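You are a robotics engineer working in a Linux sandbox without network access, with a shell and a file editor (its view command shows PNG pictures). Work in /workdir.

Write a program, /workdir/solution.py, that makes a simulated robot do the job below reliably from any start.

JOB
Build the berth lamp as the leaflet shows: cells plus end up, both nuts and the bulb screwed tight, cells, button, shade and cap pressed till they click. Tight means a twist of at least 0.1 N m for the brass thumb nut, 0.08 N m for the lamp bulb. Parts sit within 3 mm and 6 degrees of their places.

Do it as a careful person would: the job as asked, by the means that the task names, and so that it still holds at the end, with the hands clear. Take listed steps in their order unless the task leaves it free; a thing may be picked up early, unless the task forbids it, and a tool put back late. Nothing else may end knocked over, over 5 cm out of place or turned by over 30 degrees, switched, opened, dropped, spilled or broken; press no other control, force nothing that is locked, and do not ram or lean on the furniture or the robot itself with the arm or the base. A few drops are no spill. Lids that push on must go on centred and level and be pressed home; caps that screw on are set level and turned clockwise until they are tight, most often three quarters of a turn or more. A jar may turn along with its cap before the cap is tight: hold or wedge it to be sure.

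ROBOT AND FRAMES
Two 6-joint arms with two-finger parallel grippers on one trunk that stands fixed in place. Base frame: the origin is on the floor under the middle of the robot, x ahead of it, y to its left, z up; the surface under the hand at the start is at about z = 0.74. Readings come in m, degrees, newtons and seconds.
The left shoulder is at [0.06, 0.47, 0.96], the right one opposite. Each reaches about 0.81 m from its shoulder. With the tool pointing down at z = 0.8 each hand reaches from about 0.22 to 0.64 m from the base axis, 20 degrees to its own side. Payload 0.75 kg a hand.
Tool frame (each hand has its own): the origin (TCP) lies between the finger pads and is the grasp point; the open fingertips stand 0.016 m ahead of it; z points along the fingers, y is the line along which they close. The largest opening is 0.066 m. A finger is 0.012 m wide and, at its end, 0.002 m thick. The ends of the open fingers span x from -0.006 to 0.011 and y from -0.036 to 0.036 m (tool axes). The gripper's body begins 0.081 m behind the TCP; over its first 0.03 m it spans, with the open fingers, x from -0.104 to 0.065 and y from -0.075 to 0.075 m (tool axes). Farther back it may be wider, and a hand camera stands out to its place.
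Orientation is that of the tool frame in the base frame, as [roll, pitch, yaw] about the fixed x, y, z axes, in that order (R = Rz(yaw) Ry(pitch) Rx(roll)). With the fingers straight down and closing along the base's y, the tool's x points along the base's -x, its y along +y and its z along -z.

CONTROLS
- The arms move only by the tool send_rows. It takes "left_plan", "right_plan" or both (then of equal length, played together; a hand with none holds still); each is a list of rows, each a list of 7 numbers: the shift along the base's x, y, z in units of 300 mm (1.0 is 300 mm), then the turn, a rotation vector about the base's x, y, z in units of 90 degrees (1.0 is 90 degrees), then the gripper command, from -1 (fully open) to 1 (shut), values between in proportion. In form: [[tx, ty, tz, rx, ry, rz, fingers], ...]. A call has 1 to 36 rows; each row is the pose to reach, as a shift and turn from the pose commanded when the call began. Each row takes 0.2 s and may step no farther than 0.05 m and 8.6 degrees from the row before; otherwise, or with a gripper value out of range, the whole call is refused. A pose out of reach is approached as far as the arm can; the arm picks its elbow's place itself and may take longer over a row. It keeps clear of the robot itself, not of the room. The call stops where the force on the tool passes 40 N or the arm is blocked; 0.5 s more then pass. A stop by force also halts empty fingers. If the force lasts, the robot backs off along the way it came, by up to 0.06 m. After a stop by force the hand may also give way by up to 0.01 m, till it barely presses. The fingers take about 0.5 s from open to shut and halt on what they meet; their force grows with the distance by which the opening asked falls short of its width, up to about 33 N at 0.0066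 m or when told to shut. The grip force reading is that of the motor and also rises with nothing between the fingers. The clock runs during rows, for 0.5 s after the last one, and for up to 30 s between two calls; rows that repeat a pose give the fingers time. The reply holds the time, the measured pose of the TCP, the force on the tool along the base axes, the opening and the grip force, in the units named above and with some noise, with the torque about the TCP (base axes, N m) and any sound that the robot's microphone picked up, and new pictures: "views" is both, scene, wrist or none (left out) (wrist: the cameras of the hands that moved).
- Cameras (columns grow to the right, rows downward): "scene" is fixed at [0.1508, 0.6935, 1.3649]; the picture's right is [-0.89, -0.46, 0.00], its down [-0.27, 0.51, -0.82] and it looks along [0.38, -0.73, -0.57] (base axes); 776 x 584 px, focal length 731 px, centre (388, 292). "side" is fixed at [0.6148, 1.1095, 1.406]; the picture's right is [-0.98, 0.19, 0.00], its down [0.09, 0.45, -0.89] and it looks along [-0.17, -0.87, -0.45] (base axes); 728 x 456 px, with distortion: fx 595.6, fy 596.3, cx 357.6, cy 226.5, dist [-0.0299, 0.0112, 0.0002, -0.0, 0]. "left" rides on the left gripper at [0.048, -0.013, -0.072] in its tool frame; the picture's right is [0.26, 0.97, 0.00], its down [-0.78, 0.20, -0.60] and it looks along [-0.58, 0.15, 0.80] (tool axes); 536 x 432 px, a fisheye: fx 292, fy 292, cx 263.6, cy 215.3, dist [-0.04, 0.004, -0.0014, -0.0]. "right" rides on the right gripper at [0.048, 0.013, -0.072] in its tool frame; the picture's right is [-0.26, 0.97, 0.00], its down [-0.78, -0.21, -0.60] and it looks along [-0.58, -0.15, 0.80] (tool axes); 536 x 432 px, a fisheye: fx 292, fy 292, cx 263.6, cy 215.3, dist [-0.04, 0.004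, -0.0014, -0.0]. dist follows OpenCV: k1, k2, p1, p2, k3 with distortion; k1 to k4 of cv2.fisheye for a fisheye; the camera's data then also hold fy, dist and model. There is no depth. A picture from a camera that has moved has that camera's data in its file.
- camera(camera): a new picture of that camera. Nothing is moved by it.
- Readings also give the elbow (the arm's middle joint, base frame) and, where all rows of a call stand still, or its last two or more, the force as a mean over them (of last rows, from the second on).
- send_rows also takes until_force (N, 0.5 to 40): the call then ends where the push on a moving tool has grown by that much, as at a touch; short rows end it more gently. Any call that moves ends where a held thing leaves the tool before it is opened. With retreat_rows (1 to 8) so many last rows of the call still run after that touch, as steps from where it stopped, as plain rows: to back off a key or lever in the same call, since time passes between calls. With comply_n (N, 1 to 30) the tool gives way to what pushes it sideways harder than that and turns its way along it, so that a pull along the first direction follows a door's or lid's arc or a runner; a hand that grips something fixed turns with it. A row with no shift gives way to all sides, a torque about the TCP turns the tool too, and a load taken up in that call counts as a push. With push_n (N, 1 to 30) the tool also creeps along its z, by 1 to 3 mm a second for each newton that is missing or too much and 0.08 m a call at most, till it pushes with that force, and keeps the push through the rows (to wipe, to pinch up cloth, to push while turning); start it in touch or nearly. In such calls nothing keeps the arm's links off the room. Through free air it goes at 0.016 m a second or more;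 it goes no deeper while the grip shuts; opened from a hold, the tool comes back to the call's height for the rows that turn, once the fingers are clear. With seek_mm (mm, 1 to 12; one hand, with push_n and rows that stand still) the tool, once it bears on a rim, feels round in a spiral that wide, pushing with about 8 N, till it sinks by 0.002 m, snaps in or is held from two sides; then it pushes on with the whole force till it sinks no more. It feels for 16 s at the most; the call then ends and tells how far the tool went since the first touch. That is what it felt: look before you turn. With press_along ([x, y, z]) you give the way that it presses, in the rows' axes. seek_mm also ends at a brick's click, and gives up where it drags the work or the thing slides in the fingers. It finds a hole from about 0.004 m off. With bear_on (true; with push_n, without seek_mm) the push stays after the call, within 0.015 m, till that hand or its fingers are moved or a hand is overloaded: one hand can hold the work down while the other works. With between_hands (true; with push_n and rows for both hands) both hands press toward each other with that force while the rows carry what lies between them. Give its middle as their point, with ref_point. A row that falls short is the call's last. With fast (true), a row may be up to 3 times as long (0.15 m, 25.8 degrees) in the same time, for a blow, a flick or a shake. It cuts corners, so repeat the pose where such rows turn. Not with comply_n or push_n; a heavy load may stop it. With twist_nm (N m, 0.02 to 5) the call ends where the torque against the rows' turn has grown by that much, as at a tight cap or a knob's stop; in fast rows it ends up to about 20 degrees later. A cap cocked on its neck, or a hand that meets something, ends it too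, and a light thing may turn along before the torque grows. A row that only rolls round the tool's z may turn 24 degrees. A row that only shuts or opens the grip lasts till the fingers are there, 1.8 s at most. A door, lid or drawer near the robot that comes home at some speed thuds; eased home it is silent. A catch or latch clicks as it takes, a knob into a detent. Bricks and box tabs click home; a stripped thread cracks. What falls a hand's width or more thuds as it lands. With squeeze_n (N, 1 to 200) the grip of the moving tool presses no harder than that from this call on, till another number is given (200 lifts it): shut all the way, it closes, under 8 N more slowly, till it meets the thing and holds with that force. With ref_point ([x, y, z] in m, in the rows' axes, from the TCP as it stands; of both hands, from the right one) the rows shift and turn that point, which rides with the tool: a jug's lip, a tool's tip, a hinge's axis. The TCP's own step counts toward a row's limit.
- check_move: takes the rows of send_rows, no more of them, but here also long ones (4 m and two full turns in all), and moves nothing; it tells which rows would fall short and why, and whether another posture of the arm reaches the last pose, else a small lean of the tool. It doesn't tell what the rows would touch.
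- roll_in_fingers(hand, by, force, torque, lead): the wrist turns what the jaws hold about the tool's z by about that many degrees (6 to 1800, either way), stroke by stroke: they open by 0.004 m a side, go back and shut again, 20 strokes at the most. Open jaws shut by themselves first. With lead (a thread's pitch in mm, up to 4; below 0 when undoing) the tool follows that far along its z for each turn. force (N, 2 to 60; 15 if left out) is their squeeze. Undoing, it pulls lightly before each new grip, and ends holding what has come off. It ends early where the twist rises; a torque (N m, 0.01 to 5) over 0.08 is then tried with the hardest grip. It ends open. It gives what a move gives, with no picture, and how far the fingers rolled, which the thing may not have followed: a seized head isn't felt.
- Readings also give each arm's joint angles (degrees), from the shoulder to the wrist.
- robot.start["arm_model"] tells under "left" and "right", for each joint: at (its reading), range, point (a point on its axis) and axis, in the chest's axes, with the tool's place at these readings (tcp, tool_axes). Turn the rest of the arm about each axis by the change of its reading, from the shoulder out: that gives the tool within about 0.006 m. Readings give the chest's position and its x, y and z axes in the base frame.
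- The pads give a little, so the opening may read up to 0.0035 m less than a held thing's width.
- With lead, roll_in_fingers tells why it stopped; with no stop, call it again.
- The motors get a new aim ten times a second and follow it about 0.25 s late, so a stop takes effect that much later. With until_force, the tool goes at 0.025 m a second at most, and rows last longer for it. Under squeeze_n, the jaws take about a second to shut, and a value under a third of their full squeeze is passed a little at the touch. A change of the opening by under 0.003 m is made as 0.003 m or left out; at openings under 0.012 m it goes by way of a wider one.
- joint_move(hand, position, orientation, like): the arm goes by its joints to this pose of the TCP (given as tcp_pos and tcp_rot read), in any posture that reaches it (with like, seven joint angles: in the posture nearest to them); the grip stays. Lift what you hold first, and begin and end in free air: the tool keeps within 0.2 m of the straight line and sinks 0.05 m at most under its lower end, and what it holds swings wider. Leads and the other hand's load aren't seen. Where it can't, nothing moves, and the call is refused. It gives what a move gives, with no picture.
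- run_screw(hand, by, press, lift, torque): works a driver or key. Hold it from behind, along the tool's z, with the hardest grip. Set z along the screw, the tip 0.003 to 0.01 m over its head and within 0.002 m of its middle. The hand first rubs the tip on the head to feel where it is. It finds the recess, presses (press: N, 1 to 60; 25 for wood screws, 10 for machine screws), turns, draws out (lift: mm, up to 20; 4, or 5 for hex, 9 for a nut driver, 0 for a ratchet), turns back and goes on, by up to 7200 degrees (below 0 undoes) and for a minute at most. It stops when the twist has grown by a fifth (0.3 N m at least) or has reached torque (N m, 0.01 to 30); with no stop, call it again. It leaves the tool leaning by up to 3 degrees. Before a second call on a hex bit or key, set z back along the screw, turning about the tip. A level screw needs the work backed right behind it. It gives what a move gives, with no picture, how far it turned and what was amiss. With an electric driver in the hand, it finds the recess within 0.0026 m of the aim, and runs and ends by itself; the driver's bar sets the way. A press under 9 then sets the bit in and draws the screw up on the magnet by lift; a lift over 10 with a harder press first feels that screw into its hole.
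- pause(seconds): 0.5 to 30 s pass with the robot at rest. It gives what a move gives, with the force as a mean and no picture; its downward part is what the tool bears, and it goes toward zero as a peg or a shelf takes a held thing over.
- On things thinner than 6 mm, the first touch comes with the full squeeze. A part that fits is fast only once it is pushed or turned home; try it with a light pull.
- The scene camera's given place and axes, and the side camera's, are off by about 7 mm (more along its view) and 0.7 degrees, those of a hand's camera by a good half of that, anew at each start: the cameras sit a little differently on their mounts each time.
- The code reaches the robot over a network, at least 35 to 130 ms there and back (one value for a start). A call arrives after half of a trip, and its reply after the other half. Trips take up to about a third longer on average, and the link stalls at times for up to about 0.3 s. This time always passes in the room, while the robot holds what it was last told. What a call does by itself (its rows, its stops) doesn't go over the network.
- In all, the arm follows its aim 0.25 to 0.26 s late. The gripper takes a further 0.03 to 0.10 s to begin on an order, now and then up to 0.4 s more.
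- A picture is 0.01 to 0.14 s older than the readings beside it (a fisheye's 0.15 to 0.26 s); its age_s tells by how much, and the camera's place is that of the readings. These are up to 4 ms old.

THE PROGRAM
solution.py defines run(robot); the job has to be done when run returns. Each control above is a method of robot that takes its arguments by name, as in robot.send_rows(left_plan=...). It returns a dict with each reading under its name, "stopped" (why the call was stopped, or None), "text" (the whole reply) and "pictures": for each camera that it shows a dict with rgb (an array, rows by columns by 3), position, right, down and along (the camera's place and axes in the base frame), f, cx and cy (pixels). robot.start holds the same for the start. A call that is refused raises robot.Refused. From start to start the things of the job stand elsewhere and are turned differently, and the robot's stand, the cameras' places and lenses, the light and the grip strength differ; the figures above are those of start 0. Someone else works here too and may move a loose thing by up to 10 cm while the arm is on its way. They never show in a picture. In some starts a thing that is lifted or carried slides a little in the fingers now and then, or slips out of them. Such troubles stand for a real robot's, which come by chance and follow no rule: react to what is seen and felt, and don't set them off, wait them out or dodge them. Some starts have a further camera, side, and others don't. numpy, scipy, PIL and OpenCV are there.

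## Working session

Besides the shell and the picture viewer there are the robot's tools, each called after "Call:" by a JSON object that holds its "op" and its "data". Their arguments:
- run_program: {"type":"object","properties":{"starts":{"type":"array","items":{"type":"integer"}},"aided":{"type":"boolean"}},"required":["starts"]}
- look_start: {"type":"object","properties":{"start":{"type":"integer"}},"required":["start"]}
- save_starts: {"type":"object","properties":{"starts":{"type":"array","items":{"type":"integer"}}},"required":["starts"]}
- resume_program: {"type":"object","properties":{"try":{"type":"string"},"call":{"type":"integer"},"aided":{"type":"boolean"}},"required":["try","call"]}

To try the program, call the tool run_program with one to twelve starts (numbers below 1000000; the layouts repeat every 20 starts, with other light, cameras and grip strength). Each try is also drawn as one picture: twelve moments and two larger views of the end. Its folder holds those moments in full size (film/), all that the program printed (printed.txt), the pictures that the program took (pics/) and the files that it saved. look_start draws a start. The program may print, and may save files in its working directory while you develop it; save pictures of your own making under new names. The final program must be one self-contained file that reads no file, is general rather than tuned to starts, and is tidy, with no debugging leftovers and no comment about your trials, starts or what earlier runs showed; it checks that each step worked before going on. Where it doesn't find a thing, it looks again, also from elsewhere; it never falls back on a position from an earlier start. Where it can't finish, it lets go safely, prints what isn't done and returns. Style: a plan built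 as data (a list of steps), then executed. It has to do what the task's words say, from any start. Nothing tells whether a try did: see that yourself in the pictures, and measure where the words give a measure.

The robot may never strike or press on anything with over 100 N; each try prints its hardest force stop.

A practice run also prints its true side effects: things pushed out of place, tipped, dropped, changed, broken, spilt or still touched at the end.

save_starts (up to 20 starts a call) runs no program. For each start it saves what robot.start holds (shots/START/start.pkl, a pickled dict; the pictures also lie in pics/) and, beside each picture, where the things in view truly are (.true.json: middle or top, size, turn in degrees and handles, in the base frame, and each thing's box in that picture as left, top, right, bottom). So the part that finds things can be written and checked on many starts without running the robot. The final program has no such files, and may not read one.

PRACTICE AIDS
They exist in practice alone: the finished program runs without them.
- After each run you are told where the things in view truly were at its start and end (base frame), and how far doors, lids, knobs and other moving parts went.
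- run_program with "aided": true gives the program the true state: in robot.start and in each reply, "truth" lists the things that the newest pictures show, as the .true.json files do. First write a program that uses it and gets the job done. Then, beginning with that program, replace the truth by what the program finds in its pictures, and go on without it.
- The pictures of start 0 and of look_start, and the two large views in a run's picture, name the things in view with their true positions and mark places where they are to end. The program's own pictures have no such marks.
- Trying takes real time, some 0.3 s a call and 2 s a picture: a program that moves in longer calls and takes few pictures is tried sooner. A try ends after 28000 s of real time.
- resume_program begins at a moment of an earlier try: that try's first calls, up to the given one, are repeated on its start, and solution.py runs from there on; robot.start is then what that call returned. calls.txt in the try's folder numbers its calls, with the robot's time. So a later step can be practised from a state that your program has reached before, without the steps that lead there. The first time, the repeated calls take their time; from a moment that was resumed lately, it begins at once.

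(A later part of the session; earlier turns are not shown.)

View /workdir/runs/036_start135/film.png

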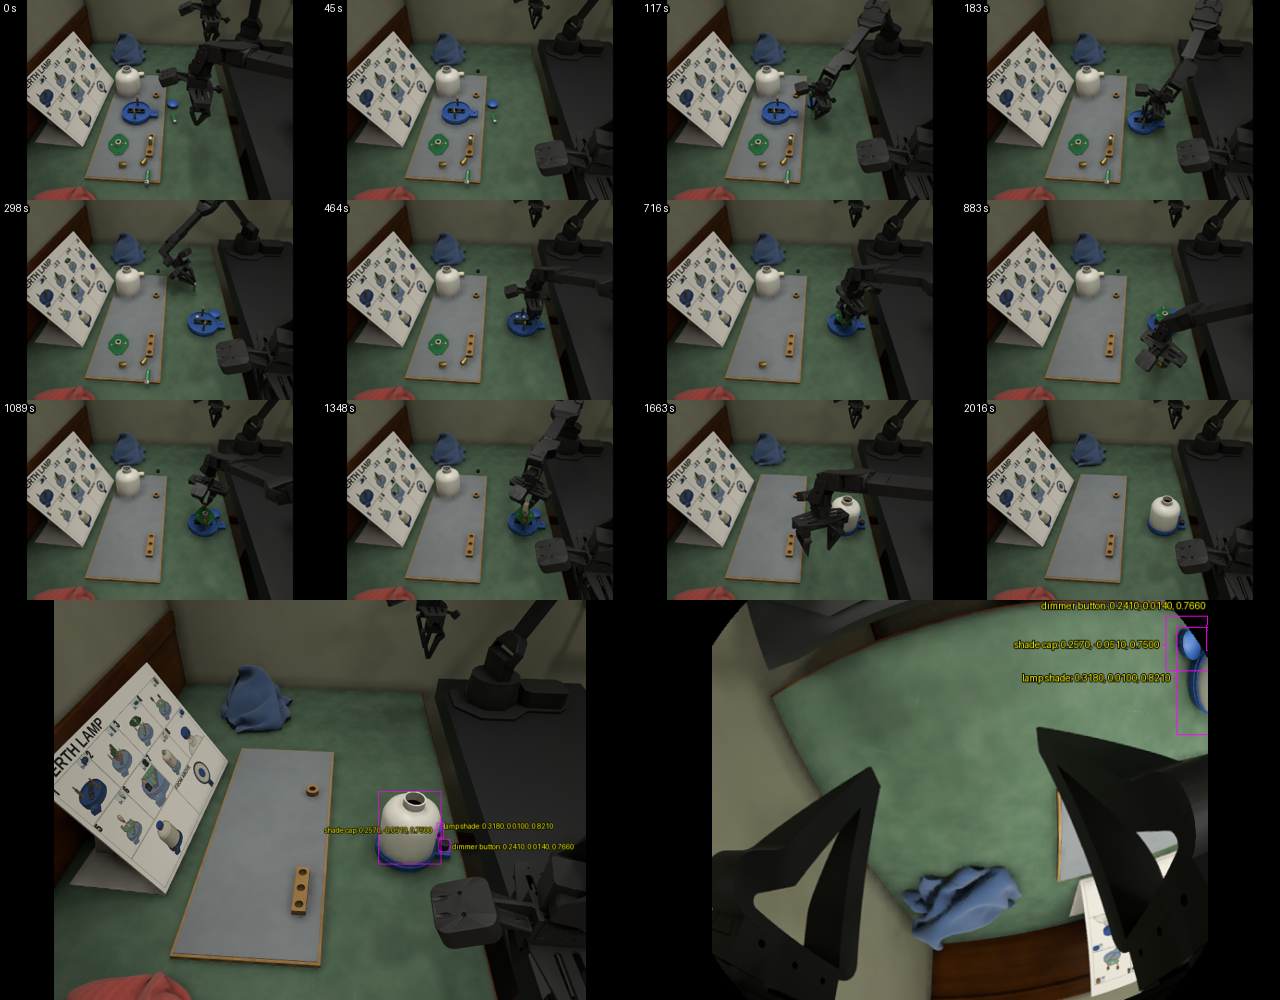

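```bash
cd /workdir; sed -n 1,70p runs/036_start135/detail.txt | cut -c1-220
```

```text
[15 21s]    look left share 0.81 board 450/555 lamp 0/0 corr [17.09  4.63  4.05  3.48 -2.64 -0.61]
[15 21s] survey [536.19 168.33 752.  ] missing ['shade cap', 'lamp shade', 'lamp bulb', 'cell', 'button']
[18 37s]    look right share 0.79 board 275/375 lamp 290/342 corr [12.44  8.19 -1.12  2.03  0.17 -1.62] foot [611.71 -11.36 752.  ] 0.4
[18 37s] survey [ 536.19 -191.67  752.  ] missing ['shade cap', 'cell']
[21 50s]    look left share 0.81 board 263/324 lamp 283/350 corr [-5.08  3.12 -0.14  0.38  0.34  0.43] foot [611.37 -11.55 751.99] 0.4
[21 50s] survey [446.19  38.33 752.  ] missing ['shade cap']
[24 62s]    look right share 0.84 board 212/267 lamp 303/348 corr [ 1.04 -0.52  0.26 -0.09  0.25  0.04] foot [611.3  -11.54 751.99] 0.4
[24 62s] survey [446.19 -61.67 752.  ] missing ['lamp bulb']
[27 72s]    look left share 0.84 board 204/243 lamp 0/0 corr [-0.18  0.25 -0.31  0.02 -0.04 -0.05] foot [611.3  -11.54 751.99] 0.4
[27 72s] survey [516.19 318.33 752.  ] missing ['lamp bulb']
[30 80s]    look right share 0.85 board 143/169 lamp 0/0 corr [ 0.66 -0.27  0.84  0.05 -0.15  0.01] foot [611.3  -11.54 751.99] 0.4
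[30 80s] survey [ 516.19 -341.67  752.  ] missing []
[32 88s]    look right share 0.83 board 242/345 lamp 521/572 corr [ 0.59  0.22  0.25  0.09 -0.02  0.04] foot [611.09 -11.47 752.  ] 0.5
[32 88s] inspect lamp foot True [611.09 -11.47 788.4 ] tilt 0 moved [-0.21  0.07  0.01]
[32 88s] lamp place [333.  21. 740.]
[34 92s]    look right share 0.81 board 365/452 lamp 177/219 corr [-0.11 -0.02  0.72 -0.04 -0.08  0.  ] foot [611.13 -11.59 752.02] 0.5
[34 92s] inspect cell True [451.05  -3.23 746.61] tilt 90 moved [-0.12  0.58 -0.07]
[34 92s] stage cell
[34 92s] plan cell [451.05  -3.23 746.61] tilt 90 right cost 10.8 lean 15
[37 106s]    look right share 0.82 board 57/97 lamp 523/609 corr [ 0.28 -0.28  0.11  0.01  0.   -0.01] foot [611.02 -11.54 752.02] 0.4
[37 106s]    confirm True [ 0.23  0.08 -0.34 -0.17 -0.05  0.01]
[41 112s]    aim True tries 2 [ 0.25 -0.71  0.   -0.24 -0.18  0.27]
[42 114s]    landed [1.12 0.06 2.97]
[43 115s] shut on cell right tcp [451.89  -3.18 762.34] F [-4.7 -6.4  0.7] gap 49.1 {}
[45 117s]    look right share 0.81 board 47/76 lamp 464/553 corr [-0.01  0.03 -0.11 -0.01  0.02 -0.  ] foot [611.03 -11.56 752.06] 0.4
[45 117s]    load 0.5 share 0.87 [134.] moved [ 0.17  0.28 -0.21  0.1   0.01  0.18]
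[45 117s] set down cell
[47 123s]    look right share 0.58 board 64/110 lamp 0/0 corr [-0.38 -0.11 -0.61  0.02  0.08 -0.01] foot [611.03 -11.56 752.06] 0.4
[47 123s]    load 0.5 share 0.87 [133.] moved [-0.03 -0.03  0.24 -0.22 -0.01  0.16]
[49 126s]    aim True tries 1 [-0.44 -0.9  -0.   -0.29  0.21  0.21]
[50 128s]    landed [0.57 0.33 1.51]
[56 137s]    look right share 0.82 board 155/183 lamp 545/673 corr [ 0.37 -0.22  0.31  0.03 -0.05 -0.04] foot [611.2  -11.67 752.12] 0.2
[58 139s]    look right share 0.79 board 129/159 lamp 486/617 corr [ 0.25 -0.06  0.35  0.07  0.   -0.08] foot [611.11 -11.6  752.11] 0.3
[60 142s]    aim True tries 0 [-0.91 -0.68  0.   -0.2   0.37 -0.04]
[61 144s]    landed [-1.15  0.34  1.26]
[62 145s] shut on lamp foot right tcp [533.93 -11.99 776.11] F [-4.6 -9.2  0.2] gap 35.6 {}
[72 159s]    look right share 0.82 board 296/371 lamp 530/637 corr [-0.23 -0.2  -0.34 -0.18  0.04  0.06] foot [546.59 -10.79 752.01] -0.2
[75 163s]    look right share 0.83 board 146/194 lamp 437/507 corr [ 0.12 -0.04 -0.24  0.04 -0.04 -0.05] foot [546.67 -10.85 752.04] -0.1
[77 165s]    look right share 0.86 board 147/165 lamp 555/649 corr [ 0.47 -0.14  0.3  -0.02 -0.05 -0.01] foot [546.55 -10.79 752.07] 0.0
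[80 169s]    aim True tries 1 [-0.38 -0.56  0.   -0.44  0.16  0.21]
[81 171s]    landed [-0.58 -0.29  1.26]
[82 172s] shut on lamp foot right tcp [538.19 -10.96 790.7 ] F [-2.9 -2.3 -0.2] gap 20.5 {}
[99 197s]    look right share 0.91 board 67/81 lamp 461/497 corr [ 0.16 -0.    0.25 -0.02 -0.08  0.  ] foot [332.25  20.11 740.  ] -0.4
[99 197s] foot [332.25  20.11 740.  ] []
[99 197s] CHECKPOINT foot
[102 210s]    look left share 0.83 board 487/587 lamp 0/0 corr [ 0.28  1.08  0.38  0.15 -0.04  0.1 ] foot [332.25  20.11 740.  ] -0.4
[102 210s] inspect cell True [535.12 147.72 780.05] tilt 0 moved [-0.25 -0.08 -0.06]
[102 210s] plan cell [535.12 147.72 780.05] tilt 0 left cost 0.1 lean 0
[105 218s]    look left share 0.66 board 127/195 lamp 11/13 corr [0.12 0.44 1.03 0.04 0.01 0.01] foot [332.27  20.13 740.  ] -0.4
[105 218s]    confirm True [ 0.12  0.2  -0.03 -0.14  0.04  0.03]
[108 223s]    aim True tries 1 [-0.62  0.28  0.    0.09  0.22 -0.23]
[109 224s]    landed [0.02 0.23 1.58]
[110 225s] shut on cell left tcp [535.9  149.64 807.91] F [-6.1  3.8  0. ] gap 12.5 {}
[112 227s]    look left share 0.71 board 100/145 lamp 10/11 corr [-0.    0.07  0.05 -0.    0.01  0.  ] foot [332.27  20.15 740.  ] -0.4
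[112 227s]    load 0.5 share 0.67 [110.] moved [ 0.46 -0.03 -0.01  0.1   0.74 -0.01]
[112 227s]    load 2 share 0.70 [115.] moved [ 0.59 -0.03  0.11  0.13  1.   -0.02]
[112 227s] CHECKPOINT taken far cell
[115 236s]    look left share 0.91 board 199/242 lamp 411/430 corr [-0.24  0.12 -1.49  0.09 -0.12 -0.04] foot [332.25  19.92 740.03] -0.8
[115 236s]    load 0.5 share 0.75 [124.] moved [ 0.03  0.12 -0.04 -0.03 -0.14 -0.02]
[115 236s]    load 2 share 0.83 [137.] moved [ 0.42 -0.03 -0.5   0.14 -0.02 -0.01]
[115 236s]    watched [25.73  0.95 38.3 ] tilt 0.3 []
[117 238s]    look left share 0.88 board 181/225 lamp 402/440 corr [ 0.12 -0.23 -0.09 -0.03 -0.04  0.01] foot [332.09  20.08 740.08] -0.7
[117 238s]    load 0.5 share 0.77 [128.] moved [ 0.07 -0.03  0.01  0.13  0.05 -0.01]
[117 238s]    load 2 share 0.77 [128.] moved [ 0.46 -0.1  -0.42  0.2   0.2  -0.01]
[117 238s]    watched [26.33 -0.66 31.84] tilt 0.0 []
[119 241s]    aim True tries 2 [ 0.15 -0.06  0.    0.26  0.18 -0.24]
[120 241s]    look left share 0.88 board 182/223 lamp 402/442 corr [-0.12 -0.04 -0.06 -0.02 -0.   -0.02] foot [332.21  20.05 740.1 ] -0.7
[120 241s]    load 0.5 share 0.81 [134.] moved [ 0.02 -0.08 -0.01 -0.09  0.06  0.03]
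[120 241s]    watched [26.66 -1.42 30.4 ] tilt 0.1 []
[120 241s]    aim True tries 0 [-0.15 -0.14  0.    0.34  0.13 -0.31]
```

```bash
cd /workdir; wc -l src/*; cat src/g_skills.py
```

```text
   338 src/a_geom.py
   114 src/b_models.py
   282 src/c_view.py
   384 src/d_arm.py
   401 src/e_bench.py
   227 src/f_plan.py
   259 src/g_skills.py
   276 src/h_main.py
    24 src/palette.py
   180 src/z_dev.py
  2485 total


# ---------------------------------------------------------------- handling loose parts

HOLDER, TAB, TAB_WIDTH = np.array([0, 0, 22.6]) * MM, np.array([-68, 0, 8]) * MM, 35 * MM
LAMP_PLACES = np.array([(0.333, y, TABLE_Z) for y in np.arange(-0.015, 0.04, 0.002)])
SPOTS = np.array([(x, y, TABLE_Z) for x in (0.28, 0.32, 0.36) for y in np.arange(0.15, 0.37, 0.035)])
SURVEY = [(-0.08, 0.18), (-0.08, -0.18), (-0.17, 0.05), (-0.17, -0.05), (-0.1, 0.33), (-0.1, -0.33), (0.08, 0.25),
          (0.08, -0.25), (-0.25, 0.22), (-0.25, -0.22), (0.06, 0.04), (0.06, -0.04), (-0.25, 0.42), (-0.25, -0.42)]


def foot_grip(point, at):
    """The tool's pose to hold the foot at a point of it; the farther the foot stands, the more the hand leans."""
    lean = np.interp(at[0, 3], [LAMP_PLACES[0, 0], 0.5], [12 * DEG, 42 * DEG])
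    return at @ hand_pose(point, 0, lean) @ pose(-TIP)


class Handler(Mover):
    """Finds loose parts, takes them and sets them down."""

    def __init__(self, robot):
        super().__init__(robot)
        self.upset = False

    def arm_for(self, point):
        return self.arms[int(point[1] < 0)]

    def get_ready(self):
        """Finds the board with the first camera that shows it, then the hands' cameras, then the parts."""
        for camera in ('scene', 'side', 'left', 'right'):
            if not self.board and camera in self.robot.start['pictures']:
                self.find_board(View(self.robot.camera(camera=camera)['pictures'][camera]))
        self.stand_clear()
        if not self.board:
            raise Failed('the parts board was not found')
        for arm in self.arms:
            self.find_mount(arm)
        for k, target in enumerate(SURVEY):
            if k < 4 or self.missing():
                self.survey(self.board.place + [*target, 0])

    def survey(self, point):
        """Looks over the table around a point."""
        arm = self.arm_for(point)
        self.travel(arm, self.viewpoint(arm, point, (-0.17, 0, 0.15), allowed=lambda poses: poses[:, 2, 3] > 0.92))
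        arm.open(FULL_GAP)
        self.take_stock(self.look(arm))

    def take_stock(self, view):
        self.check_known(view)
        self.find_missing(view)

    def find(self, kind):
        """A loose part of this kind, looked at closely."""
        targets = [self.board.place + [*target, 0] for target in SURVEY]
        for _ in range(len(SURVEY) + 6):
            parts = [part for part in self.loose() if part.kind is kind]
            if parts:
                part = min(parts, key=lambda part: (part.tilt > 0.3, norm(part.place - self.foot.place)))
                if self.inspect(part):
                    return part
                targets.insert(0, part.place)
            if targets:
                self.survey(targets.pop(0))
        raise Failed(f'no {kind.name} was found')

    def inspect(self, part):
        """Looks closely at a part, if need be from a second side. Tells whether it is there, and else forgets it."""
        arm, kind = self.arm_for(part.middle), part.kind
        along = None if np.sin(part.tilt) < 0.7 else part.pose[:3, 2]
        if along is not None and kind in (CELL, BULB):
            along = np.cross(EZ, along)
        self.park(arm.partner)
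        for _ in range(2):
            self.travel(arm, self.viewpoint(arm, part.middle, (0, 0, 0.05 + kind.reach), along))
            arm.open(FULL_GAP)
            view = self.look(arm)
            if kind is FOOT and view.shows_lamp:
                return True
            self.touched(3 * (kind is FOOT))
            found = self.identify(kind, Evidence(view, self.others(arm, part)), view.project(part.heart), part)
            if found:
                part.move_to(found.pose)
                part.seen_from = found.seen_from
                break
            self.vain.append(arm.tool)
        else:
            self.parts.remove(part)
        self.take_stock(view)
        return part in self.parts

    def best_move(self, part, grips, goals):
        """The cost, the grip, the tool's pose and the arm for taking a part to one of that arm's goals."""
        arms = [arm for arm in self.arms if part.middle[1] * arm.outward > -0.12]
        return min(((*self.plan_move(arm, part, grips, *goals(arm)), arm) for arm in arms), key=lambda move: move[0])

    def pick(self, arm, part, grip, take):
        """Takes a part, and lifts it a little."""
        self.vain.append(take)
        if part.kind.is_round:
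            part.pose = take @ inverse(grip.pose)
        hold = inverse(part.pose) @ take
        top = apply(part.pose, part.kind.skin)[:, 2].max()
        along_fingers = EZ - take[2, 1] * take[:3, 1]
        above = along_fingers / along_fingers[2] * max(top - apply(take, TIP)[2] + 0.012, 0.025)
        self.travel(arm, shifted(take, above))
        arm.open(grip.opening)
        if not self.confirm(part, self.look(arm)):
            raise Failed(f'the {part.kind.name} is no longer where it was')
        arm.go(shifted(part.pose @ hold, above))
        arm.land(part.pose @ hold, TIP, 1.0, 2.0)
        if not arm.sinks_to(TIP, apply(part.pose @ hold, TIP)[2]):
            raise Failed(f'the hand did not get down to the {part.kind.name}')
        arm.shut_on(grip.width, part.kind.name)
        arm.hold(part)
        arm.go(shifted(arm.tool, 0.03 * EZ), 0.006, free=False)
        self.check_load(arm)
        self.vain.pop()

    def check_load(self, arm):
        """Looks how the part sits in the fingers: as it was taken, unless another pose suits the picture much better.

        Tells whether it was seen.
        """
        view = self.look(arm)
        fit, in_hand = self.fit_load(view, arm.as_taken, 0.5, 1)
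        for enough, gain, search in ((0.8, 1.1, lambda: self.fit_load(view, arm.in_hand, 2, 6)),
                                     (0.65, 1.25, lambda: self.fit_slid_load(view))):
            if fit.share < enough:
                wider, slid = search()
                if wider.share > max(fit.share + 0.08, 0.45) and wider.hits.sum() > gain * fit.hits.sum():
                    fit, in_hand, arm.as_taken = wider, slid, slid
        if fit.share > 0.4:
            arm.in_hand = in_hand
        arm.held.pose = arm.tool @ arm.in_hand
        return fit.share > 0.4

    def withdraw(self, arm, play=10 * MM):
        arm.release(play)
        arm.go(arm.tool @ pose(-0.012 * EZ), 0.006, free=False)
        arm.go(shifted(arm.tool, 0.025 * EZ), free=False)

    def free_spots(self, part, arm):
        """The nearest places on an arm's side of the table with room around them, and a cost for each."""
        spots, others = SPOTS * [1, arm.outward, 1], [other for other in self.parts if other is not part]
        gaps = np.min([np.linalg.norm((spots - other.middle)[:, :2], axis=1) - other.kind.reach for other in others], 0)
        costs = 4 * np.linalg.norm(spots - part.middle, axis=1) + 4 * np.abs(SPOTS[:, 1] - 0.22)
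        costs += (np.minimum(gaps - part.kind.reach - 0.04, 0) / 0.015) ** 2
        best = np.argsort(costs)[:4]
        return spots[best], costs[best]

    def resting_places(self, part, arm):
        """Poses on the table that bring a part nearer to standing within an arm's easy reach, and a cost for each."""
        kind, goals, costs = part.kind, [], []
        for spot, cost in zip(*self.free_spots(part, arm)):
            outward = azimuth(spot - arm.chain.shoulder)
            goals += list(spun(kind.resting(np.eye(3), *spot), 12))
            costs += [cost] * 12
            for way in (np.arange(-2, 3) * 40 * DEG if kind.tumbles and part.tilt > 1 else []):
                goals += list(spun(kind.resting(about(2, outward + way) @ about(1, np.pi / 2), *spot), 4))
                costs += [cost + 8 + abs(way)] * 4
        return np.array(goals), np.array(costs)

    def stage(self, part):
        """Stands a part on a free place within easy reach, or lays it so that the next grip can."""
        grips = grips_of(part.kind, 175 if part.kind.tumbles else 45)
        cost, grip, take, arm = self.best_move(part, grips, functools.partial(self.resting_places, part))
        if cost > 60:
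            raise Failed(f'there is no room to take the {part.kind.name}')
        self.pick(arm, part, grip, take)
        self.set_down(arm)

    def set_down(self, arm):
        """Sets the part in hand on a free place; where it cannot be made to rest there, as it lies in the fingers."""
        part = arm.held
        goals, costs = self.resting_places(part, arm)
        as_held = [part.kind.resting(spin @ part.pose[:3, :3], *spot) for spot in self.free_spots(part, arm)[0]
                   for spin in about(2, np.arange(12) * 30 * DEG)]
        goal = self.plan_put(arm, np.vstack([goals, as_held]), np.r_[costs, np.full(len(as_held), 80)])
        self.travel(arm, shifted(goal, 0.02 * EZ) @ inverse(arm.in_hand))
        self.check_load(arm)
        arm.land(shifted(goal, -2 * MM * EZ) @ inverse(arm.in_hand), arm.in_hand[:3, 3], 3.0, 1.5, 7 * MM)
        part.pose, part.seen_from = shifted(goal, (part.place - goal[:3, 3]) * [1, 1, 0]), np.inf
        self.withdraw(arm, 14 * MM)

    def recover(self):
        """After a mishap, sets down a loose part that the hand holds, or else draws the hand back as far as it can."""
        if self.upset:
            arm = self.busy
            self.touched(1.5)
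            with contextlib.suppress(Failed):
                self.park(arm.partner)
            if arm.held and not arm.held.carrier:
                self.set_down(arm)
            else:
                arm.release()
                with contextlib.suppress(Failed):
                    arm.regain_aim()
                    self.withdraw(arm)
            self.upset = False

    def lamp_place(self):
        """Where the left elbow is as much bent over the right post as the right one is over the bulb."""
        elbows = [arm.posture(hand_pose(LAMP_PLACES + offset))[:, 2]
                  for arm, offset in zip(self.arms, ([0, -0.04, 0.095], [0, 0, 0.115]))]
        return LAMP_PLACES[np.minimum(*elbows).argmax()]

    def in_the_way(self, part, place):
        """Whether a part lies near the foot's way to a place."""
        way = np.linspace(self.foot.place, place - 0.048 * EX, 20)
        return np.linalg.norm((way - part.middle)[:, :2], axis=1).min() < 0.08 + part.kind.reach

    def fetch_foot(self):
        """Brings the heavy foot to where both hands reach it from above; by its tab while its holder is too far."""
        foot, place = self.find(FOOT), self.lamp_place()
        for _ in range(12):
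            part = next((part for part in self.loose() if part.kind.tumbles and self.in_the_way(part, place)), None)
            if part and self.inspect(part) and self.in_the_way(part, place):
                self.stage(part)
        if min(strain(arm.posture(foot_grip(HOLDER, foot.pose))) for arm in self.arms) > 0.7:
            self.draw_foot(TAB, TAB_WIDTH, foot.place - 0.06 * EX)
        self.draw_foot(HOLDER, FOOT.width, place)

    def draw_foot(self, point, width, place):
        """Grips the foot at a point of it, slides it to a place and looks whether it is there."""
        foot, grasp = self.foot, functools.partial(foot_grip, point)
        arm = min(self.arms, key=lambda arm: strain(arm.posture(grasp(foot.pose))))
        self.travel(arm, shifted(grasp(foot.pose), 0.065 * EZ))
        arm.open(width + 10 * MM)
        for height in (0.03, 0.012):
            if not self.look(arm).shows_lamp:
                raise Failed('the lamp foot is no longer where it was')
            arm.go(shifted(grasp(foot.pose), height * EZ))
        arm.land(grasp(foot.pose), TIP, 1.5, 2.0)
        arm.shut_on(width, FOOT.name)
        self.slide_foot(arm, place - 6 * MM * EX, grasp)
        self.withdraw(arm)
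        arm.go(shifted(arm.tool, 0.04 * EZ))
        if not self.look(arm).shows_lamp or norm((foot.place - place)[:2]) > 0.014:
            raise Failed('the lamp foot did not come along')

    def slide_foot(self, arm, place, grasp):
        """Slides the gripped foot to a place, pulling as hard as it takes."""
        pull, self.foot_doubt = 3.0, sliding(5, 5)
        where = lambda: apply(arm.tool, TIP) - apply(grasp(pose()), TIP)
        for _ in range(25):
            here = where()
            way = (place - here) * [1, 1, 0]
            self.foot.pose = pose(np.r_[here[:2], self.floor(here)])
            if norm(way) < 0.007 or arm.gap < FOOT.width / 2:
                break
            step = unit(way) * min(norm(way), 0.02)
            there = np.r_[(here + step)[:2], self.floor(here + step + 0.03 * EX)]
            more = arm.exerting(pull * unit(way) + 2 * EZ, TIP)
            aims = [aim + more for aim in arm.aims(arm.line(grasp(pose(there)), 0.005))[0]]
            arm.send(aims + aims[-1:])
            gained = (where() - here) @ unit(way)
            pull = np.clip(pull + (norm(step) - gained) / (4 * MM), 0, 18)
        arm.follow([arm.q], free=False)
```

```bash
cd /workdir; cat src/h_main.py; cat src/f_plan.py
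```

```text
# ---------------------------------------------------------------- building the lamp

class Step:
    """A part's place on its base (mm), and how it is made fast there.

    The heights are those of its lower end where it meets the mouth, where it is surely inside and where it is home.
    It is pressed till it clicks, or screwed to a twist (N m) on a thread of some pitch, or just laid on.
    The hand may slant to its axis by some degrees. One that covers the lamp hides it from the hand that holds it.
    """

    def __init__(self, name, kind, base, at, heights, click=False, twist=0, pitch=0,
                 squeeze=200, slant=0, covers=False):
        self.name, self.kind, self.base, self.at = name, kind, base, np.array([*at, 0]) * MM
        self.mouth, self.inside, self.home = np.array(heights) * MM
        self.click, self.twist, self.pitch, self.squeeze = click, twist, pitch * MM, squeeze
        self.slant, self.covers = slant, covers


PLAN = [Step('far cell', CELL, FOOT, WELLS[0], (26.2, 23.2, 8), click=True),
        Step('middle cell', CELL, FOOT, WELLS[1], (26.2, 23.2, 8), click=True),
        Step('near cell', CELL, FOOT, WELLS[2], (26.2, 23.2, 8), click=True),
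        Step('contact plate', PLATE, FOOT, (0, 0), (72.8, 61.5, 58.8), slant=25),
        Step('left nut', NUT, FOOT, POSTS[0], (72.8, 69.8, 61.6), twist=0.1, pitch=0.8),
        Step('right nut', NUT, FOOT, POSTS[1], (72.8, 69.8, 61.6), twist=0.1, pitch=0.8),
        Step('bulb', BULB, PLATE, (0, 0), (16.9, 13.9, 4.8), twist=0.08, pitch=2.5, squeeze=18),
        Step('button', BUTTON, FOOT, PIN, (28, 22.5, 17.5), click=True),
        Step('shade', SHADE, FOOT, (0, 0), (23.2, 20.8, 18), click=True, slant=20, covers=True),
        Step('cap', CAP, SHADE, (0, 0), (126, 123, 116), click=True, slant=20)]

ABOVE_BULB = 0.128
STROKE = 160 * DEG
TRIES = 10


class Builder(Handler):
    """Puts the parts on the lamp."""

    def __init__(self, robot):
        super().__init__(robot)
        self.placed = {}

    def site(self, step):
        """The frame along whose z the step's part goes in."""
        return self.all_of(step.base)[0].pose @ pose(step.at)

    def height(self, step, part):
        return apply(inverse(self.site(step)), part.place)[2]

    def seat(self, step, height):
        return self.site(step) @ pose(height * EZ)

    def seats(self, step):
        return spun(self.seat(step, step.home), 24 if step.kind.is_round else 1)

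    def take(self, step):
        """Takes a part with a grip that suits its step, after standing it up or bringing it nearer if need be."""
        for _ in range(5):
            part = self.find(step.kind)
            if part.tilt < 0.5:
                grips = grips_of(step.kind, step.slant)
                cost, grip, take, arm = self.best_move(part, grips, lambda _: (self.seats(step), 0.0))
                if cost < 10:
                    self.pick(arm, part, grip, take)
                    return arm
            self.stage(part)
        raise Failed(f'the {step.kind.name} could not be taken upright')

    def watch(self, arm):
        """Looks where the part in hand is, also with the other hand's camera if that stands by."""
        self.check_load(arm)
        other = arm.partner
        if not other.parked:
            view, twin = self.look(other), Part(arm.held.kind, arm.held.pose)
            fit = Fit([view], [twin], {twin: spread(3, 1.5)}, self.others(other, arm.held), 3.0)
            if fit.roughly().finely(lenience=LENIENCE).share > 0.5:
                arm.held.pose, arm.in_hand = twin.pose, inverse(arm.tool) @ twin.pose

    def insert(self, arm, step):
        """Brings the part in hand over its place and lets it sink in, all round, under a light push.

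        A cover that catches on one side tips toward the other, so the next try aims a little that way.
        """
        part = arm.held
        seat = inverse(self.site(step)) @ self.plan_put(arm, self.seats(step), wound=bool(step.twist))
        tool_at = lambda z: self.site(step) @ shifted(seat, (z - step.home) * EZ) @ inverse(arm.in_hand)
        self.travel(arm, tool_at(ABOVE_BULB if step.covers else step.mouth + 0.015))
        if step.covers:
            self.stand_by(arm.partner, apply(self.site(step), 0.03 * EZ), tool_at(step.home))
        self.watch(arm)
        arm.go(tool_at(step.mouth + 4 * MM), 0.004)
        for _ in range(8):
            for _ in range(2):
                self.watch(arm)
                arm.take_aim(tool_at(step.mouth), arm.in_hand[:3, 3], 0.5, 1.0, 4 * MM, 6)
            self.sink(arm, step, tool_at)
            self.watch(arm)
            if self.height(step, part) + step.kind.rim * np.sin(part.tilt) < step.inside:
                return
            if step.covers:
                seat[:2, 3] = 0.5 * seat[:2, 3] + 0.9 * MM * unit(part.pose[:3, 2] @ self.site(step)[:3, :2])
            arm.go(tool_at(step.mouth + 4 * MM), 0.003, free=False)
        raise Failed(f'the {step.name} did not go in')

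    def sink(self, arm, step, tool_at):
        """Sets the part in hand on the mouth, feels for the way in, and lowers it till it stops."""
        point = arm.in_hand[:3, 3]
        mouth, height = apply(tool_at(step.mouth), point), lambda: self.height(step, arm.held)
        self.touched()
        for depth in np.array([1, 3, 5]) * MM:
            if height() > step.mouth + 1.5 * MM:
                arm.follow([arm.lowered(point, mouth[2] - depth)], free=False)
        for _ in itertools.islice(arm.comb(point, mouth), 4 if step.covers else None):
            if height() < max(step.mouth - 2.5 * MM, step.inside):
                break
        for _ in range(10):
            before = height()
            arm.go(tool_at(before - 5 * MM), 0.002, free=False)
            if height() > before - 1.2 * MM:
                break

    def let_go(self, arm, step):
        """Opens the fingers around a part that is in its place."""
        arm.held.pose = self.seat(step, self.height(step, arm.held))
        arm.release()
        arm.regain_aim()
        self.touched()

    def bear_down(self, arm, point, forces):
        """Pushes harder and harder till it clicks."""
        for force in forces:
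            if not arm.clicked:
                arm.push(-force * EZ, point)
        arm.relax()
        self.touched()

    def press(self, arm, step, part):
        """Presses the part home, with the fingertips if the grip gives too little.

        If it cocks in the grip, or if all that is in vain, it counts as loose again.
        """
        if arm.held:
            self.bear_down(arm, arm.in_hand[:3, 3], (7, 11, 15))
            if arm.clicked or not self.check_load(arm) or part.tilt < 12 * DEG:
                self.let_go(arm, step)
                self.withdraw(arm)
        for _ in range(2):
            if not arm.clicked and not arm.held:
                self.press_top(arm, step, part)
        if not arm.clicked:
            self.placed.pop(step.name).ride_on(None)
            raise Failed(f'the {step.name} did not click')

    def press_top(self, arm, step, part):
        self.measure(arm, step, part, 2)
        level, opening = step.kind.top
        touch = hand_pose(apply(part.pose, level * EZ), azimuth(-arm.tool[:3, 0])) @ pose(-TIP)
        arm.go(shifted(touch, 0.012 * EZ))
        arm.open(opening)
        arm.land(shifted(touch, -MM * EZ), TIP, 0.7, 2)
        self.bear_down(arm, TIP, (10, 15, 20, 25, 30, 35))
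        arm.go(shifted(touch, 0.02 * EZ), free=False)

    def measure(self, arm, step, part, rise):
        """Looks how high a part stands in its place, which is known to about rise (mm), and whether it shows there."""
        view, twin = self.look(arm), Part(part.kind, self.seat(step, self.height(step, part)))
        fit = Fit([view], [twin], {twin: spread([0.25, 0.25, rise], 0.7)}, self.others(arm, part), 3.0)
        seen = fit.finely((6, 4, 3, 2), LENIENCE).share > 0.45
        if seen:
            part.pose = self.seat(step, self.height(step, twin))
        return seen

    def stands(self, arm, step, part):
        """Whether a part shows in its place, from where the hand is or else from a better viewpoint."""
        here, seen = arm.tool, self.measure(arm, step, part, 3)
        if not seen:
            self.travel(arm, self.viewpoint(arm, part.middle, (0, 0, 0.05 + part.kind.reach)))
            seen = self.measure(arm, step, part, 3)
            self.travel(arm, here)
        return seen

    def regrip(self, arm, step, part, angle, offset):
        """Takes a part on its thread anew, with the wrist at an angle and the part's axis by offset off the wrist's."""
        arm.open(step.kind.width + 10 * MM)
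        arm.unwind(angle)
        self.measure(arm, step, part, 1)
        point = np.array([offset, 0, TIP[2]])
        level = apply(part.pose, (step.kind.heights[0] - 2 * MM) * EZ)
        T = hand_pose(level, azimuth(-arm.tool[:3, 0])) @ pose(-point)
        error = difference(arm.tool @ pose(point), T @ pose(point))
        if norm(error[:2]) > 0.7 * MM or abs(error[2]) > 2.5 * MM or norm(error[3:5]) > 1.5 * DEG:
            arm.land(shifted(T, -MM * EZ), point, 0.6, 1.2, 4 * MM)
        arm.shut_on(step.kind.width, step.name, step.squeeze)

    def run_down(self, arm, step, part, idle):
        """Turns a part by one long stroke, and tells whether it met its seat. idle gathers the torques on the way."""
        start, gap, seated = arm.q @ arm.roll, arm.gap, False
        for torque in arm.twist(STROKE - start, 20 * DEG, step.pitch, 1.5):
            seated = torque > np.median(idle) + 0.09 or arm.gap < gap - 0.8 * MM
            if seated:
                break
            idle.append(torque)
        arm.relax()
        if arm.held:
            self.let_go(arm, step)
        else:
            part.pose = part.pose @ pose(step.pitch * (start - arm.q @ arm.roll) / (2 * np.pi) * EZ)
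            self.touched(1.0)
        return seated

    def tighten(self, arm, step, part):
        """Turns a seated part till the fingers slip on it, and gives the torque that is read then."""
        self.regrip(arm, step, part, 0, 2.5 * MM)
        torques = sorted(arm.twist(42 * DEG, 7 * DEG, step.pitch, 4))
        arm.relax()
        self.touched(1.5)
        return np.mean(torques[-3:])

    def screw(self, arm, step, part):
        """Runs the part down stroke by stroke, and tightens it on its seat."""
        idle = [0.1]
        for _ in range(16):
            if not arm.held:
                self.regrip(arm, step, part, -STROKE, 1.0 * MM)
            tight = self.run_down(arm, step, part, idle) and self.tighten(arm, step, part) > np.mean(idle) + step.twist
            if tight and self.height(step, part) < step.home + 3 * MM:
                self.withdraw(arm)
                return
        raise Failed(f'the {step.name} did not get tight on its seat')

    def lay(self, arm, step, part):
        if arm.held:
            self.let_go(arm, step)
            self.withdraw(arm)
        if not self.stands(arm, step, part) or self.height(step, part) > step.home + 3 * MM:
            raise Failed(f'the {step.name} does not lie in its place')

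    def mount(self, step):
        """Does what is left of a step: takes the part, puts it in and makes it fast."""
        arm, part = self.busy, self.placed.get(step.name)
        if part and not self.stands(arm, step, part):
            self.parts.remove(self.placed.pop(step.name))
        if step.name not in self.placed:
            arm = self.take(step)
            part, arm.clicked = arm.held, False
            self.brought.add(step.kind)
            self.insert(arm, step)
            part.ride_on(self.all_of(step.base)[0])
            self.placed[step.name] = part
            self.park(arm.partner)
        fasten = self.press if step.click else self.screw if step.twist else self.lay
        fasten(arm, step, part)
        part.pose = self.seat(step, step.home)

    def attempt(self, name, action):
        """Tries an action till it works, freeing the hands after each mishap. Tells whether it worked."""
        for _ in range(TRIES):
            try:
                self.recover()
                action()
                return True
            except (Failed, self.robot.Refused, np.linalg.LinAlgError) as mishap:
                print(f'While {name}: {mishap}.')
                self.upset = True
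        return False


def run(robot):
    builder = Builder(robot)
    tasks = [('finding the parts', builder.get_ready), ('bringing the foot within reach', builder.fetch_foot),
             *((f'fitting the {step.name}', functools.partial(builder.mount, step)) for step in PLAN)]
    while tasks and builder.attempt(*tasks[0]):
        tasks.pop(0)
    builder.attempt('taking the hands away', builder.stand_clear)
    print('Not done: ' + ', '.join(name for name, _ in tasks) + '.' if tasks else 'The lamp is built.')


# ---------------------------------------------------------------- room to move

FINGER_SKIN = {sign: np.vstack([solids[0].skin(9 * MM), solids[1].skin(30 * MM)]) for sign, solids in FINGERS.items()}
PALM_SKIN = skin(PALM, 24 * MM)
AMPLE = 0.02


def hand_pose(point, yaw=0.0, lean=0.0, toward=0.0):
    """The tool pointing down with its camera at azimuth yaw + 180, then leaning its fingers toward an azimuth."""
    return pose(point, about(2, toward) @ about(1, -lean) @ about(2, yaw - toward) @ about(1, np.pi))


def hand_skin(gap):
    """Points on the hand, and the margin that each should keep: the farther from the fingertips, the more."""
    points = np.vstack([*(FINGER_SKIN[sign] + sign * gap / 2 * EY for sign in FINGER_SKIN), PALM_SKIN])
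    return points, 0.05 * (TIP[2] - points[:, 2])


def room(poses, points, margins, obstacles):
    """For each pose, how far these points stay from the obstacles beyond their margins, up to AMPLE.

    The obstacles are bodies, each with the distance that is to be kept from it on top of that.
    """
    placed = (poses[:, None, :3, :3] @ points[..., None])[..., 0] + poses[:, None, :3, 3]
    least = np.full(placed.shape[:2], AMPLE)
    for body, berth in obstacles:
        distance = body.distance(placed.reshape(-1, 3), AMPLE + berth + margins.max()).reshape(least.shape)
        least = np.minimum(least, distance - margins - berth)
    return least.min(1)


def crowding(clearance):
    """A cost that grows as the room shrinks, and steeply once it is used up."""
    return np.exp(-np.maximum(clearance, 0) / (2 * MM)) + (np.minimum(clearance, 0) / (0.7 * MM)) ** 2


def lean_of(poses):
    return np.arccos(np.clip(-poses[..., 2, 2], -1, 1))


def awkwardness(poses):
    """A cost for leaning, the more where one finger is lower than the other."""
    return lean_of(poses) ** 2 + (poses[..., 2, 1] / 0.25) ** 2


class Choice:
    """Tool poses in an array with a cost each. The room around one is reckoned only when it would be the best."""

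    def __init__(self, arm, poses, costs, clearance):
        self.poses, self.clearance = poses, clearance
        self.costs = costs + strain(arm.posture(poses)) + strain(arm.posture(shifted(poses, 0.04 * EZ))) / 2
        self.costs[lean_of(poses) > 62 * DEG] = np.inf
        self.checked = ~np.isfinite(self.costs)

    def check(self, row):
        """Adds the crowding to the cheapest unchecked poses of a row; False if its best pose was checked already."""
        if self.checked[row, self.costs[row].argmin()]:
            return False
        columns = np.argsort(np.where(self.checked[row], np.inf, self.costs[row]))[:8]
        columns = columns[~self.checked[row, columns]]
        self.costs[row, columns] += crowding(self.clearance(row, self.poses[row, columns]))
        self.checked[row, columns] = True
        return True

    def best(self, row):
        return self.poses[row, self.costs[row].argmin()]


def cheapest(*choices):
    """The row whose best poses cost least together, and that cost."""
    while True:
        totals = sum(choice.costs.min(1) for choice in choices)
        row = totals.argmin()
        if not any(choice.check(row) for choice in choices):
            return row, totals[row]


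class Grip:
    """A way to hold a part: the tool's pose in the part's frame."""

    def __init__(self, at, width, cost):
        self.pose, self.width, self.cost = at, width, cost
        self.opening = min(width + 10 * MM, FULL_GAP)


def grips_of(kind, most_slant=175):
    """Grips across a part, at slants to its axis up to the given one; a small part may also be taken by its ends."""
    grips = []
    for (i, height), (j, depth) in itertools.product(enumerate(kind.heights), enumerate(kind.depths)):
        for slant in np.arange(-most_slant, most_slant + 1, 5) * DEG:
            middle = TIP if slant else TIP - 2 * MM * EX
            at = pose(height * EZ, about(1, np.pi + slant)) @ pose(depth * EZ - middle)
            grips.append(Grip(at, kind.width, 0.3 * i + 0.3 * j))
    if kind in (CELL, NUT, BUTTON) and most_slant >= 90:
        for sign in (1, -1):
            at = pose(kind.middle, about(0, sign * np.pi / 2)) @ pose(3.5 * MM * EZ - TIP)
            grips.append(Grip(at, kind.height, 1.0))
    return grips


def spun(T, count=24):
    """The pose turned about its own z in even steps, beginning with its x as upright as can be."""
    up = T[2, :3] if abs(T[2, 2]) < 0.9 else EX
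    return T @ pose(rotation=about(2, azimuth(up) + np.arange(count) * 2 * np.pi / count))


class Mover(Bench):
    """Plans the hands' poses and the ways between them."""

    def __init__(self, robot):
        super().__init__(robot)
        self.busy, self.vain = self.arms[0], []

    def staleness(self, poses):
        """A cost for poses like those from which looking or taking has failed, so that the next try differs."""
        cost = np.zeros(poses.shape[:-2])
        for T in self.vain:
            cosine = (np.einsum('...ij,ij->...', poses[..., :3, :3], T[:3, :3]) - 1) / 2
            cost += 3 * np.exp((cosine - 1) / 0.2 - np.sum((poses[..., :3, 3] - T[:3, 3]) ** 2, -1) / 0.06 ** 2)
        return cost

    def obstacles(self, arm, *apart):
        berths = {self.table: 0.3 * MM, self.board: 0.3 * MM, self.platform: 0.012}
        berths.update({body: 1.5 * MM for body in self.parts + self.clutter})
        return [(body, berths.get(body, 0.025)) for body in self.others(arm, *apart) + self.clutter]

    def clearance(self, arm, poses, gap, *apart, rise=0.0):
        """The room that the hand has at these poses, and on its way up from them."""
        obstacles = self.obstacles(arm, *apart)
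        steps = np.arange(0, rise + 1e-6, 0.015)
        return np.min([room(shifted(poses, step * EZ), *hand_skin(gap), obstacles) for step in steps], 0)

    def park(self, arm):
        if not arm.parked:
            self.move(arm, hand_pose([0.28, 0.42 * arm.outward, 1.0]))
            arm.parked = True

    def stand_clear(self):
        for arm in (self.busy.partner, self.busy):
            self.park(arm)

    def travel(self, arm, T):
        """Goes to a pose, with the other arm out of the way."""
        self.park(arm.partner)
        self.busy, arm.parked = arm, False
        self.move(arm, T)

    def stand_by(self, arm, point, T):
        """Brings an arm to see a point from its own side, leaving room for the other hand to come down to a pose."""
        aside = lambda poses: (poses[:, 1, 3] - point[1]) * arm.outward > 0.11
        clear = lambda poses: room(poses, *hand_skin(FULL_GAP), [(Body(PALM, T), 0.022)]) > 0
        arm.parked = False
        arm.open(FULL_GAP)
        self.move(arm, self.viewpoint(arm, point, (-0.185, 0, 0.1), allowed=lambda poses: aside(poses) & clear(poses)))

    def move(self, arm, T):
        """Goes straight up till there is room, across by the joints as high as it takes, and down to a pose."""
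        points, margins = hand_skin(arm.gap)
        if arm.held:
            points = np.vstack([points, apply(arm.in_hand, arm.held.kind.skin)])
            margins = np.r_[margins, np.zeros(len(arm.held.kind.skin))]
        obstacles = self.obstacles(arm)
        space = lambda postures: np.minimum(room(arm.calibration.tool(postures), points, margins, obstacles), 0.015)

        def way_up(start):
            postures = arm.posture(shifted(start, np.arange(12)[:, None] * 0.01 * EZ))
            return postures[:1 + np.argmax(space(postures) - np.isinf(strain(postures)))]

        arm.regain_aim()
        up, down, ways = way_up(arm.tool), way_up(T)[::-1], []
        for rise in np.array([0, 4, 8, 14, 22, 32]) * DEG:
            corners, way = [up[-1], up[-1] - rise * LIFT, down[0] - rise * LIFT, down[0]], [up[-1]]
            for a, b in zip(corners, corners[1:]):
                count = int(np.ceil(np.abs((b - a) / [3.5, 3, 4, 7, 7, 7.5]).max() / DEG))
                way += [a + (b - a) * k / count for k in range(1, count + 1)] + [b] * int(rise > 0)
            least = space(np.linspace(way[:-1], way[1:], 4, endpoint=False).reshape(-1, 6)).min() if way[1:] else AMPLE
            ways.append((least, way))
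            if least > space(np.array([up[-1], down[0]])).min() - 3 * MM:
                break
        arm.follow([*up[1:], *max(ways, key=lambda way: way[0])[1], *down[:-1], down[-1]])

    def viewpoint(self, arm, point, spot, along=None, allowed=lambda poses: True):
        """A pose that has a point at a spot of the tool's frame, seen aslant from above and, if given, along a line."""
        angles = np.arange(0, 360, 20) * DEG
        yaw, lean, toward = (a.ravel() for a in np.meshgrid(angles, np.array([0, 15, 30, 42]) * DEG, angles))
        poses = hand_pose(point, yaw, lean, toward) @ pose(-np.asarray(spot, float))
        sight = unit(point - (poses @ arm.calibration.mount())[:, :3, 3])
        costs = (8 * (sight[:, 2] + 0.85)) ** 2 + lean + np.where(allowed(poses), 0, np.inf)
        costs += 0.2 * np.abs(arm.posture(poses) - arm.q).max(1)
        costs -= 0.3 * sight @ unit((self.board.place - point) * [1, 1, 0])
        if along is not None:
            costs += 6 * (sight @ np.cross(EZ, along)) ** 2
        costs += self.staleness(poses)
        choice = Choice(arm, poses[None], costs[None], lambda _, some: self.clearance(arm, some, FULL_GAP) - 0.01)
        if cheapest(choice)[1] > 30:
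            raise Failed(f'the {arm.side} hand has no room to look from')
        return choice.best(0)

    def plan_move(self, arm, part, grips, goals, costs):
        """The best grip to take a part to one of these poses: its cost, the grip, and the tool's pose to take it."""
        holds = np.array([grip.pose for grip in grips])[:, None]
        spins = spun(part.pose, 72 if part.kind.is_round else 24)
        takes = spins @ holds
        clearance = lambda row, poses: self.clearance(arm, poses, grips[row].opening, part, rise=0.03)
        take_costs = np.array([[grip.cost] for grip in grips]) + awkwardness(takes) + self.staleness(takes)
        if part.kind.is_round:
            puts = goals @ holds
        else:
            puts = goals @ (inverse(part.pose) @ takes).reshape(-1, 1, 4, 4)
            takes, take_costs = takes.reshape(-1, 1, 4, 4), take_costs.reshape(-1, 1)
            grips = np.repeat(grips, len(spins))
        take = Choice(arm, takes, take_costs, clearance)
        put = Choice(arm, puts, costs + awkwardness(puts), clearance)
        row, cost = cheapest(take, put)
        return cost, grips[row], take.best(row)

    def plan_put(self, arm, goals, costs=0.0, wound=False):
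        """The best of these poses for the part in hand; if wound, one that leaves a long turn to the wrist."""
        puts = (goals @ inverse(arm.in_hand))[None]
        costs = costs + wound * (arm.posture(puts) @ arm.roll + np.pi)
        put = Choice(arm, puts, costs + awkwardness(puts),
                     lambda _, poses: self.clearance(arm, poses, arm.gap + 10 * MM, rise=0.03))
        if np.isinf(cheapest(put)[1]):
            raise Failed(f'the {arm.held.kind.name} cannot be brought to its place with this grip')
        return put.best(0) @ arm.in_hand
```

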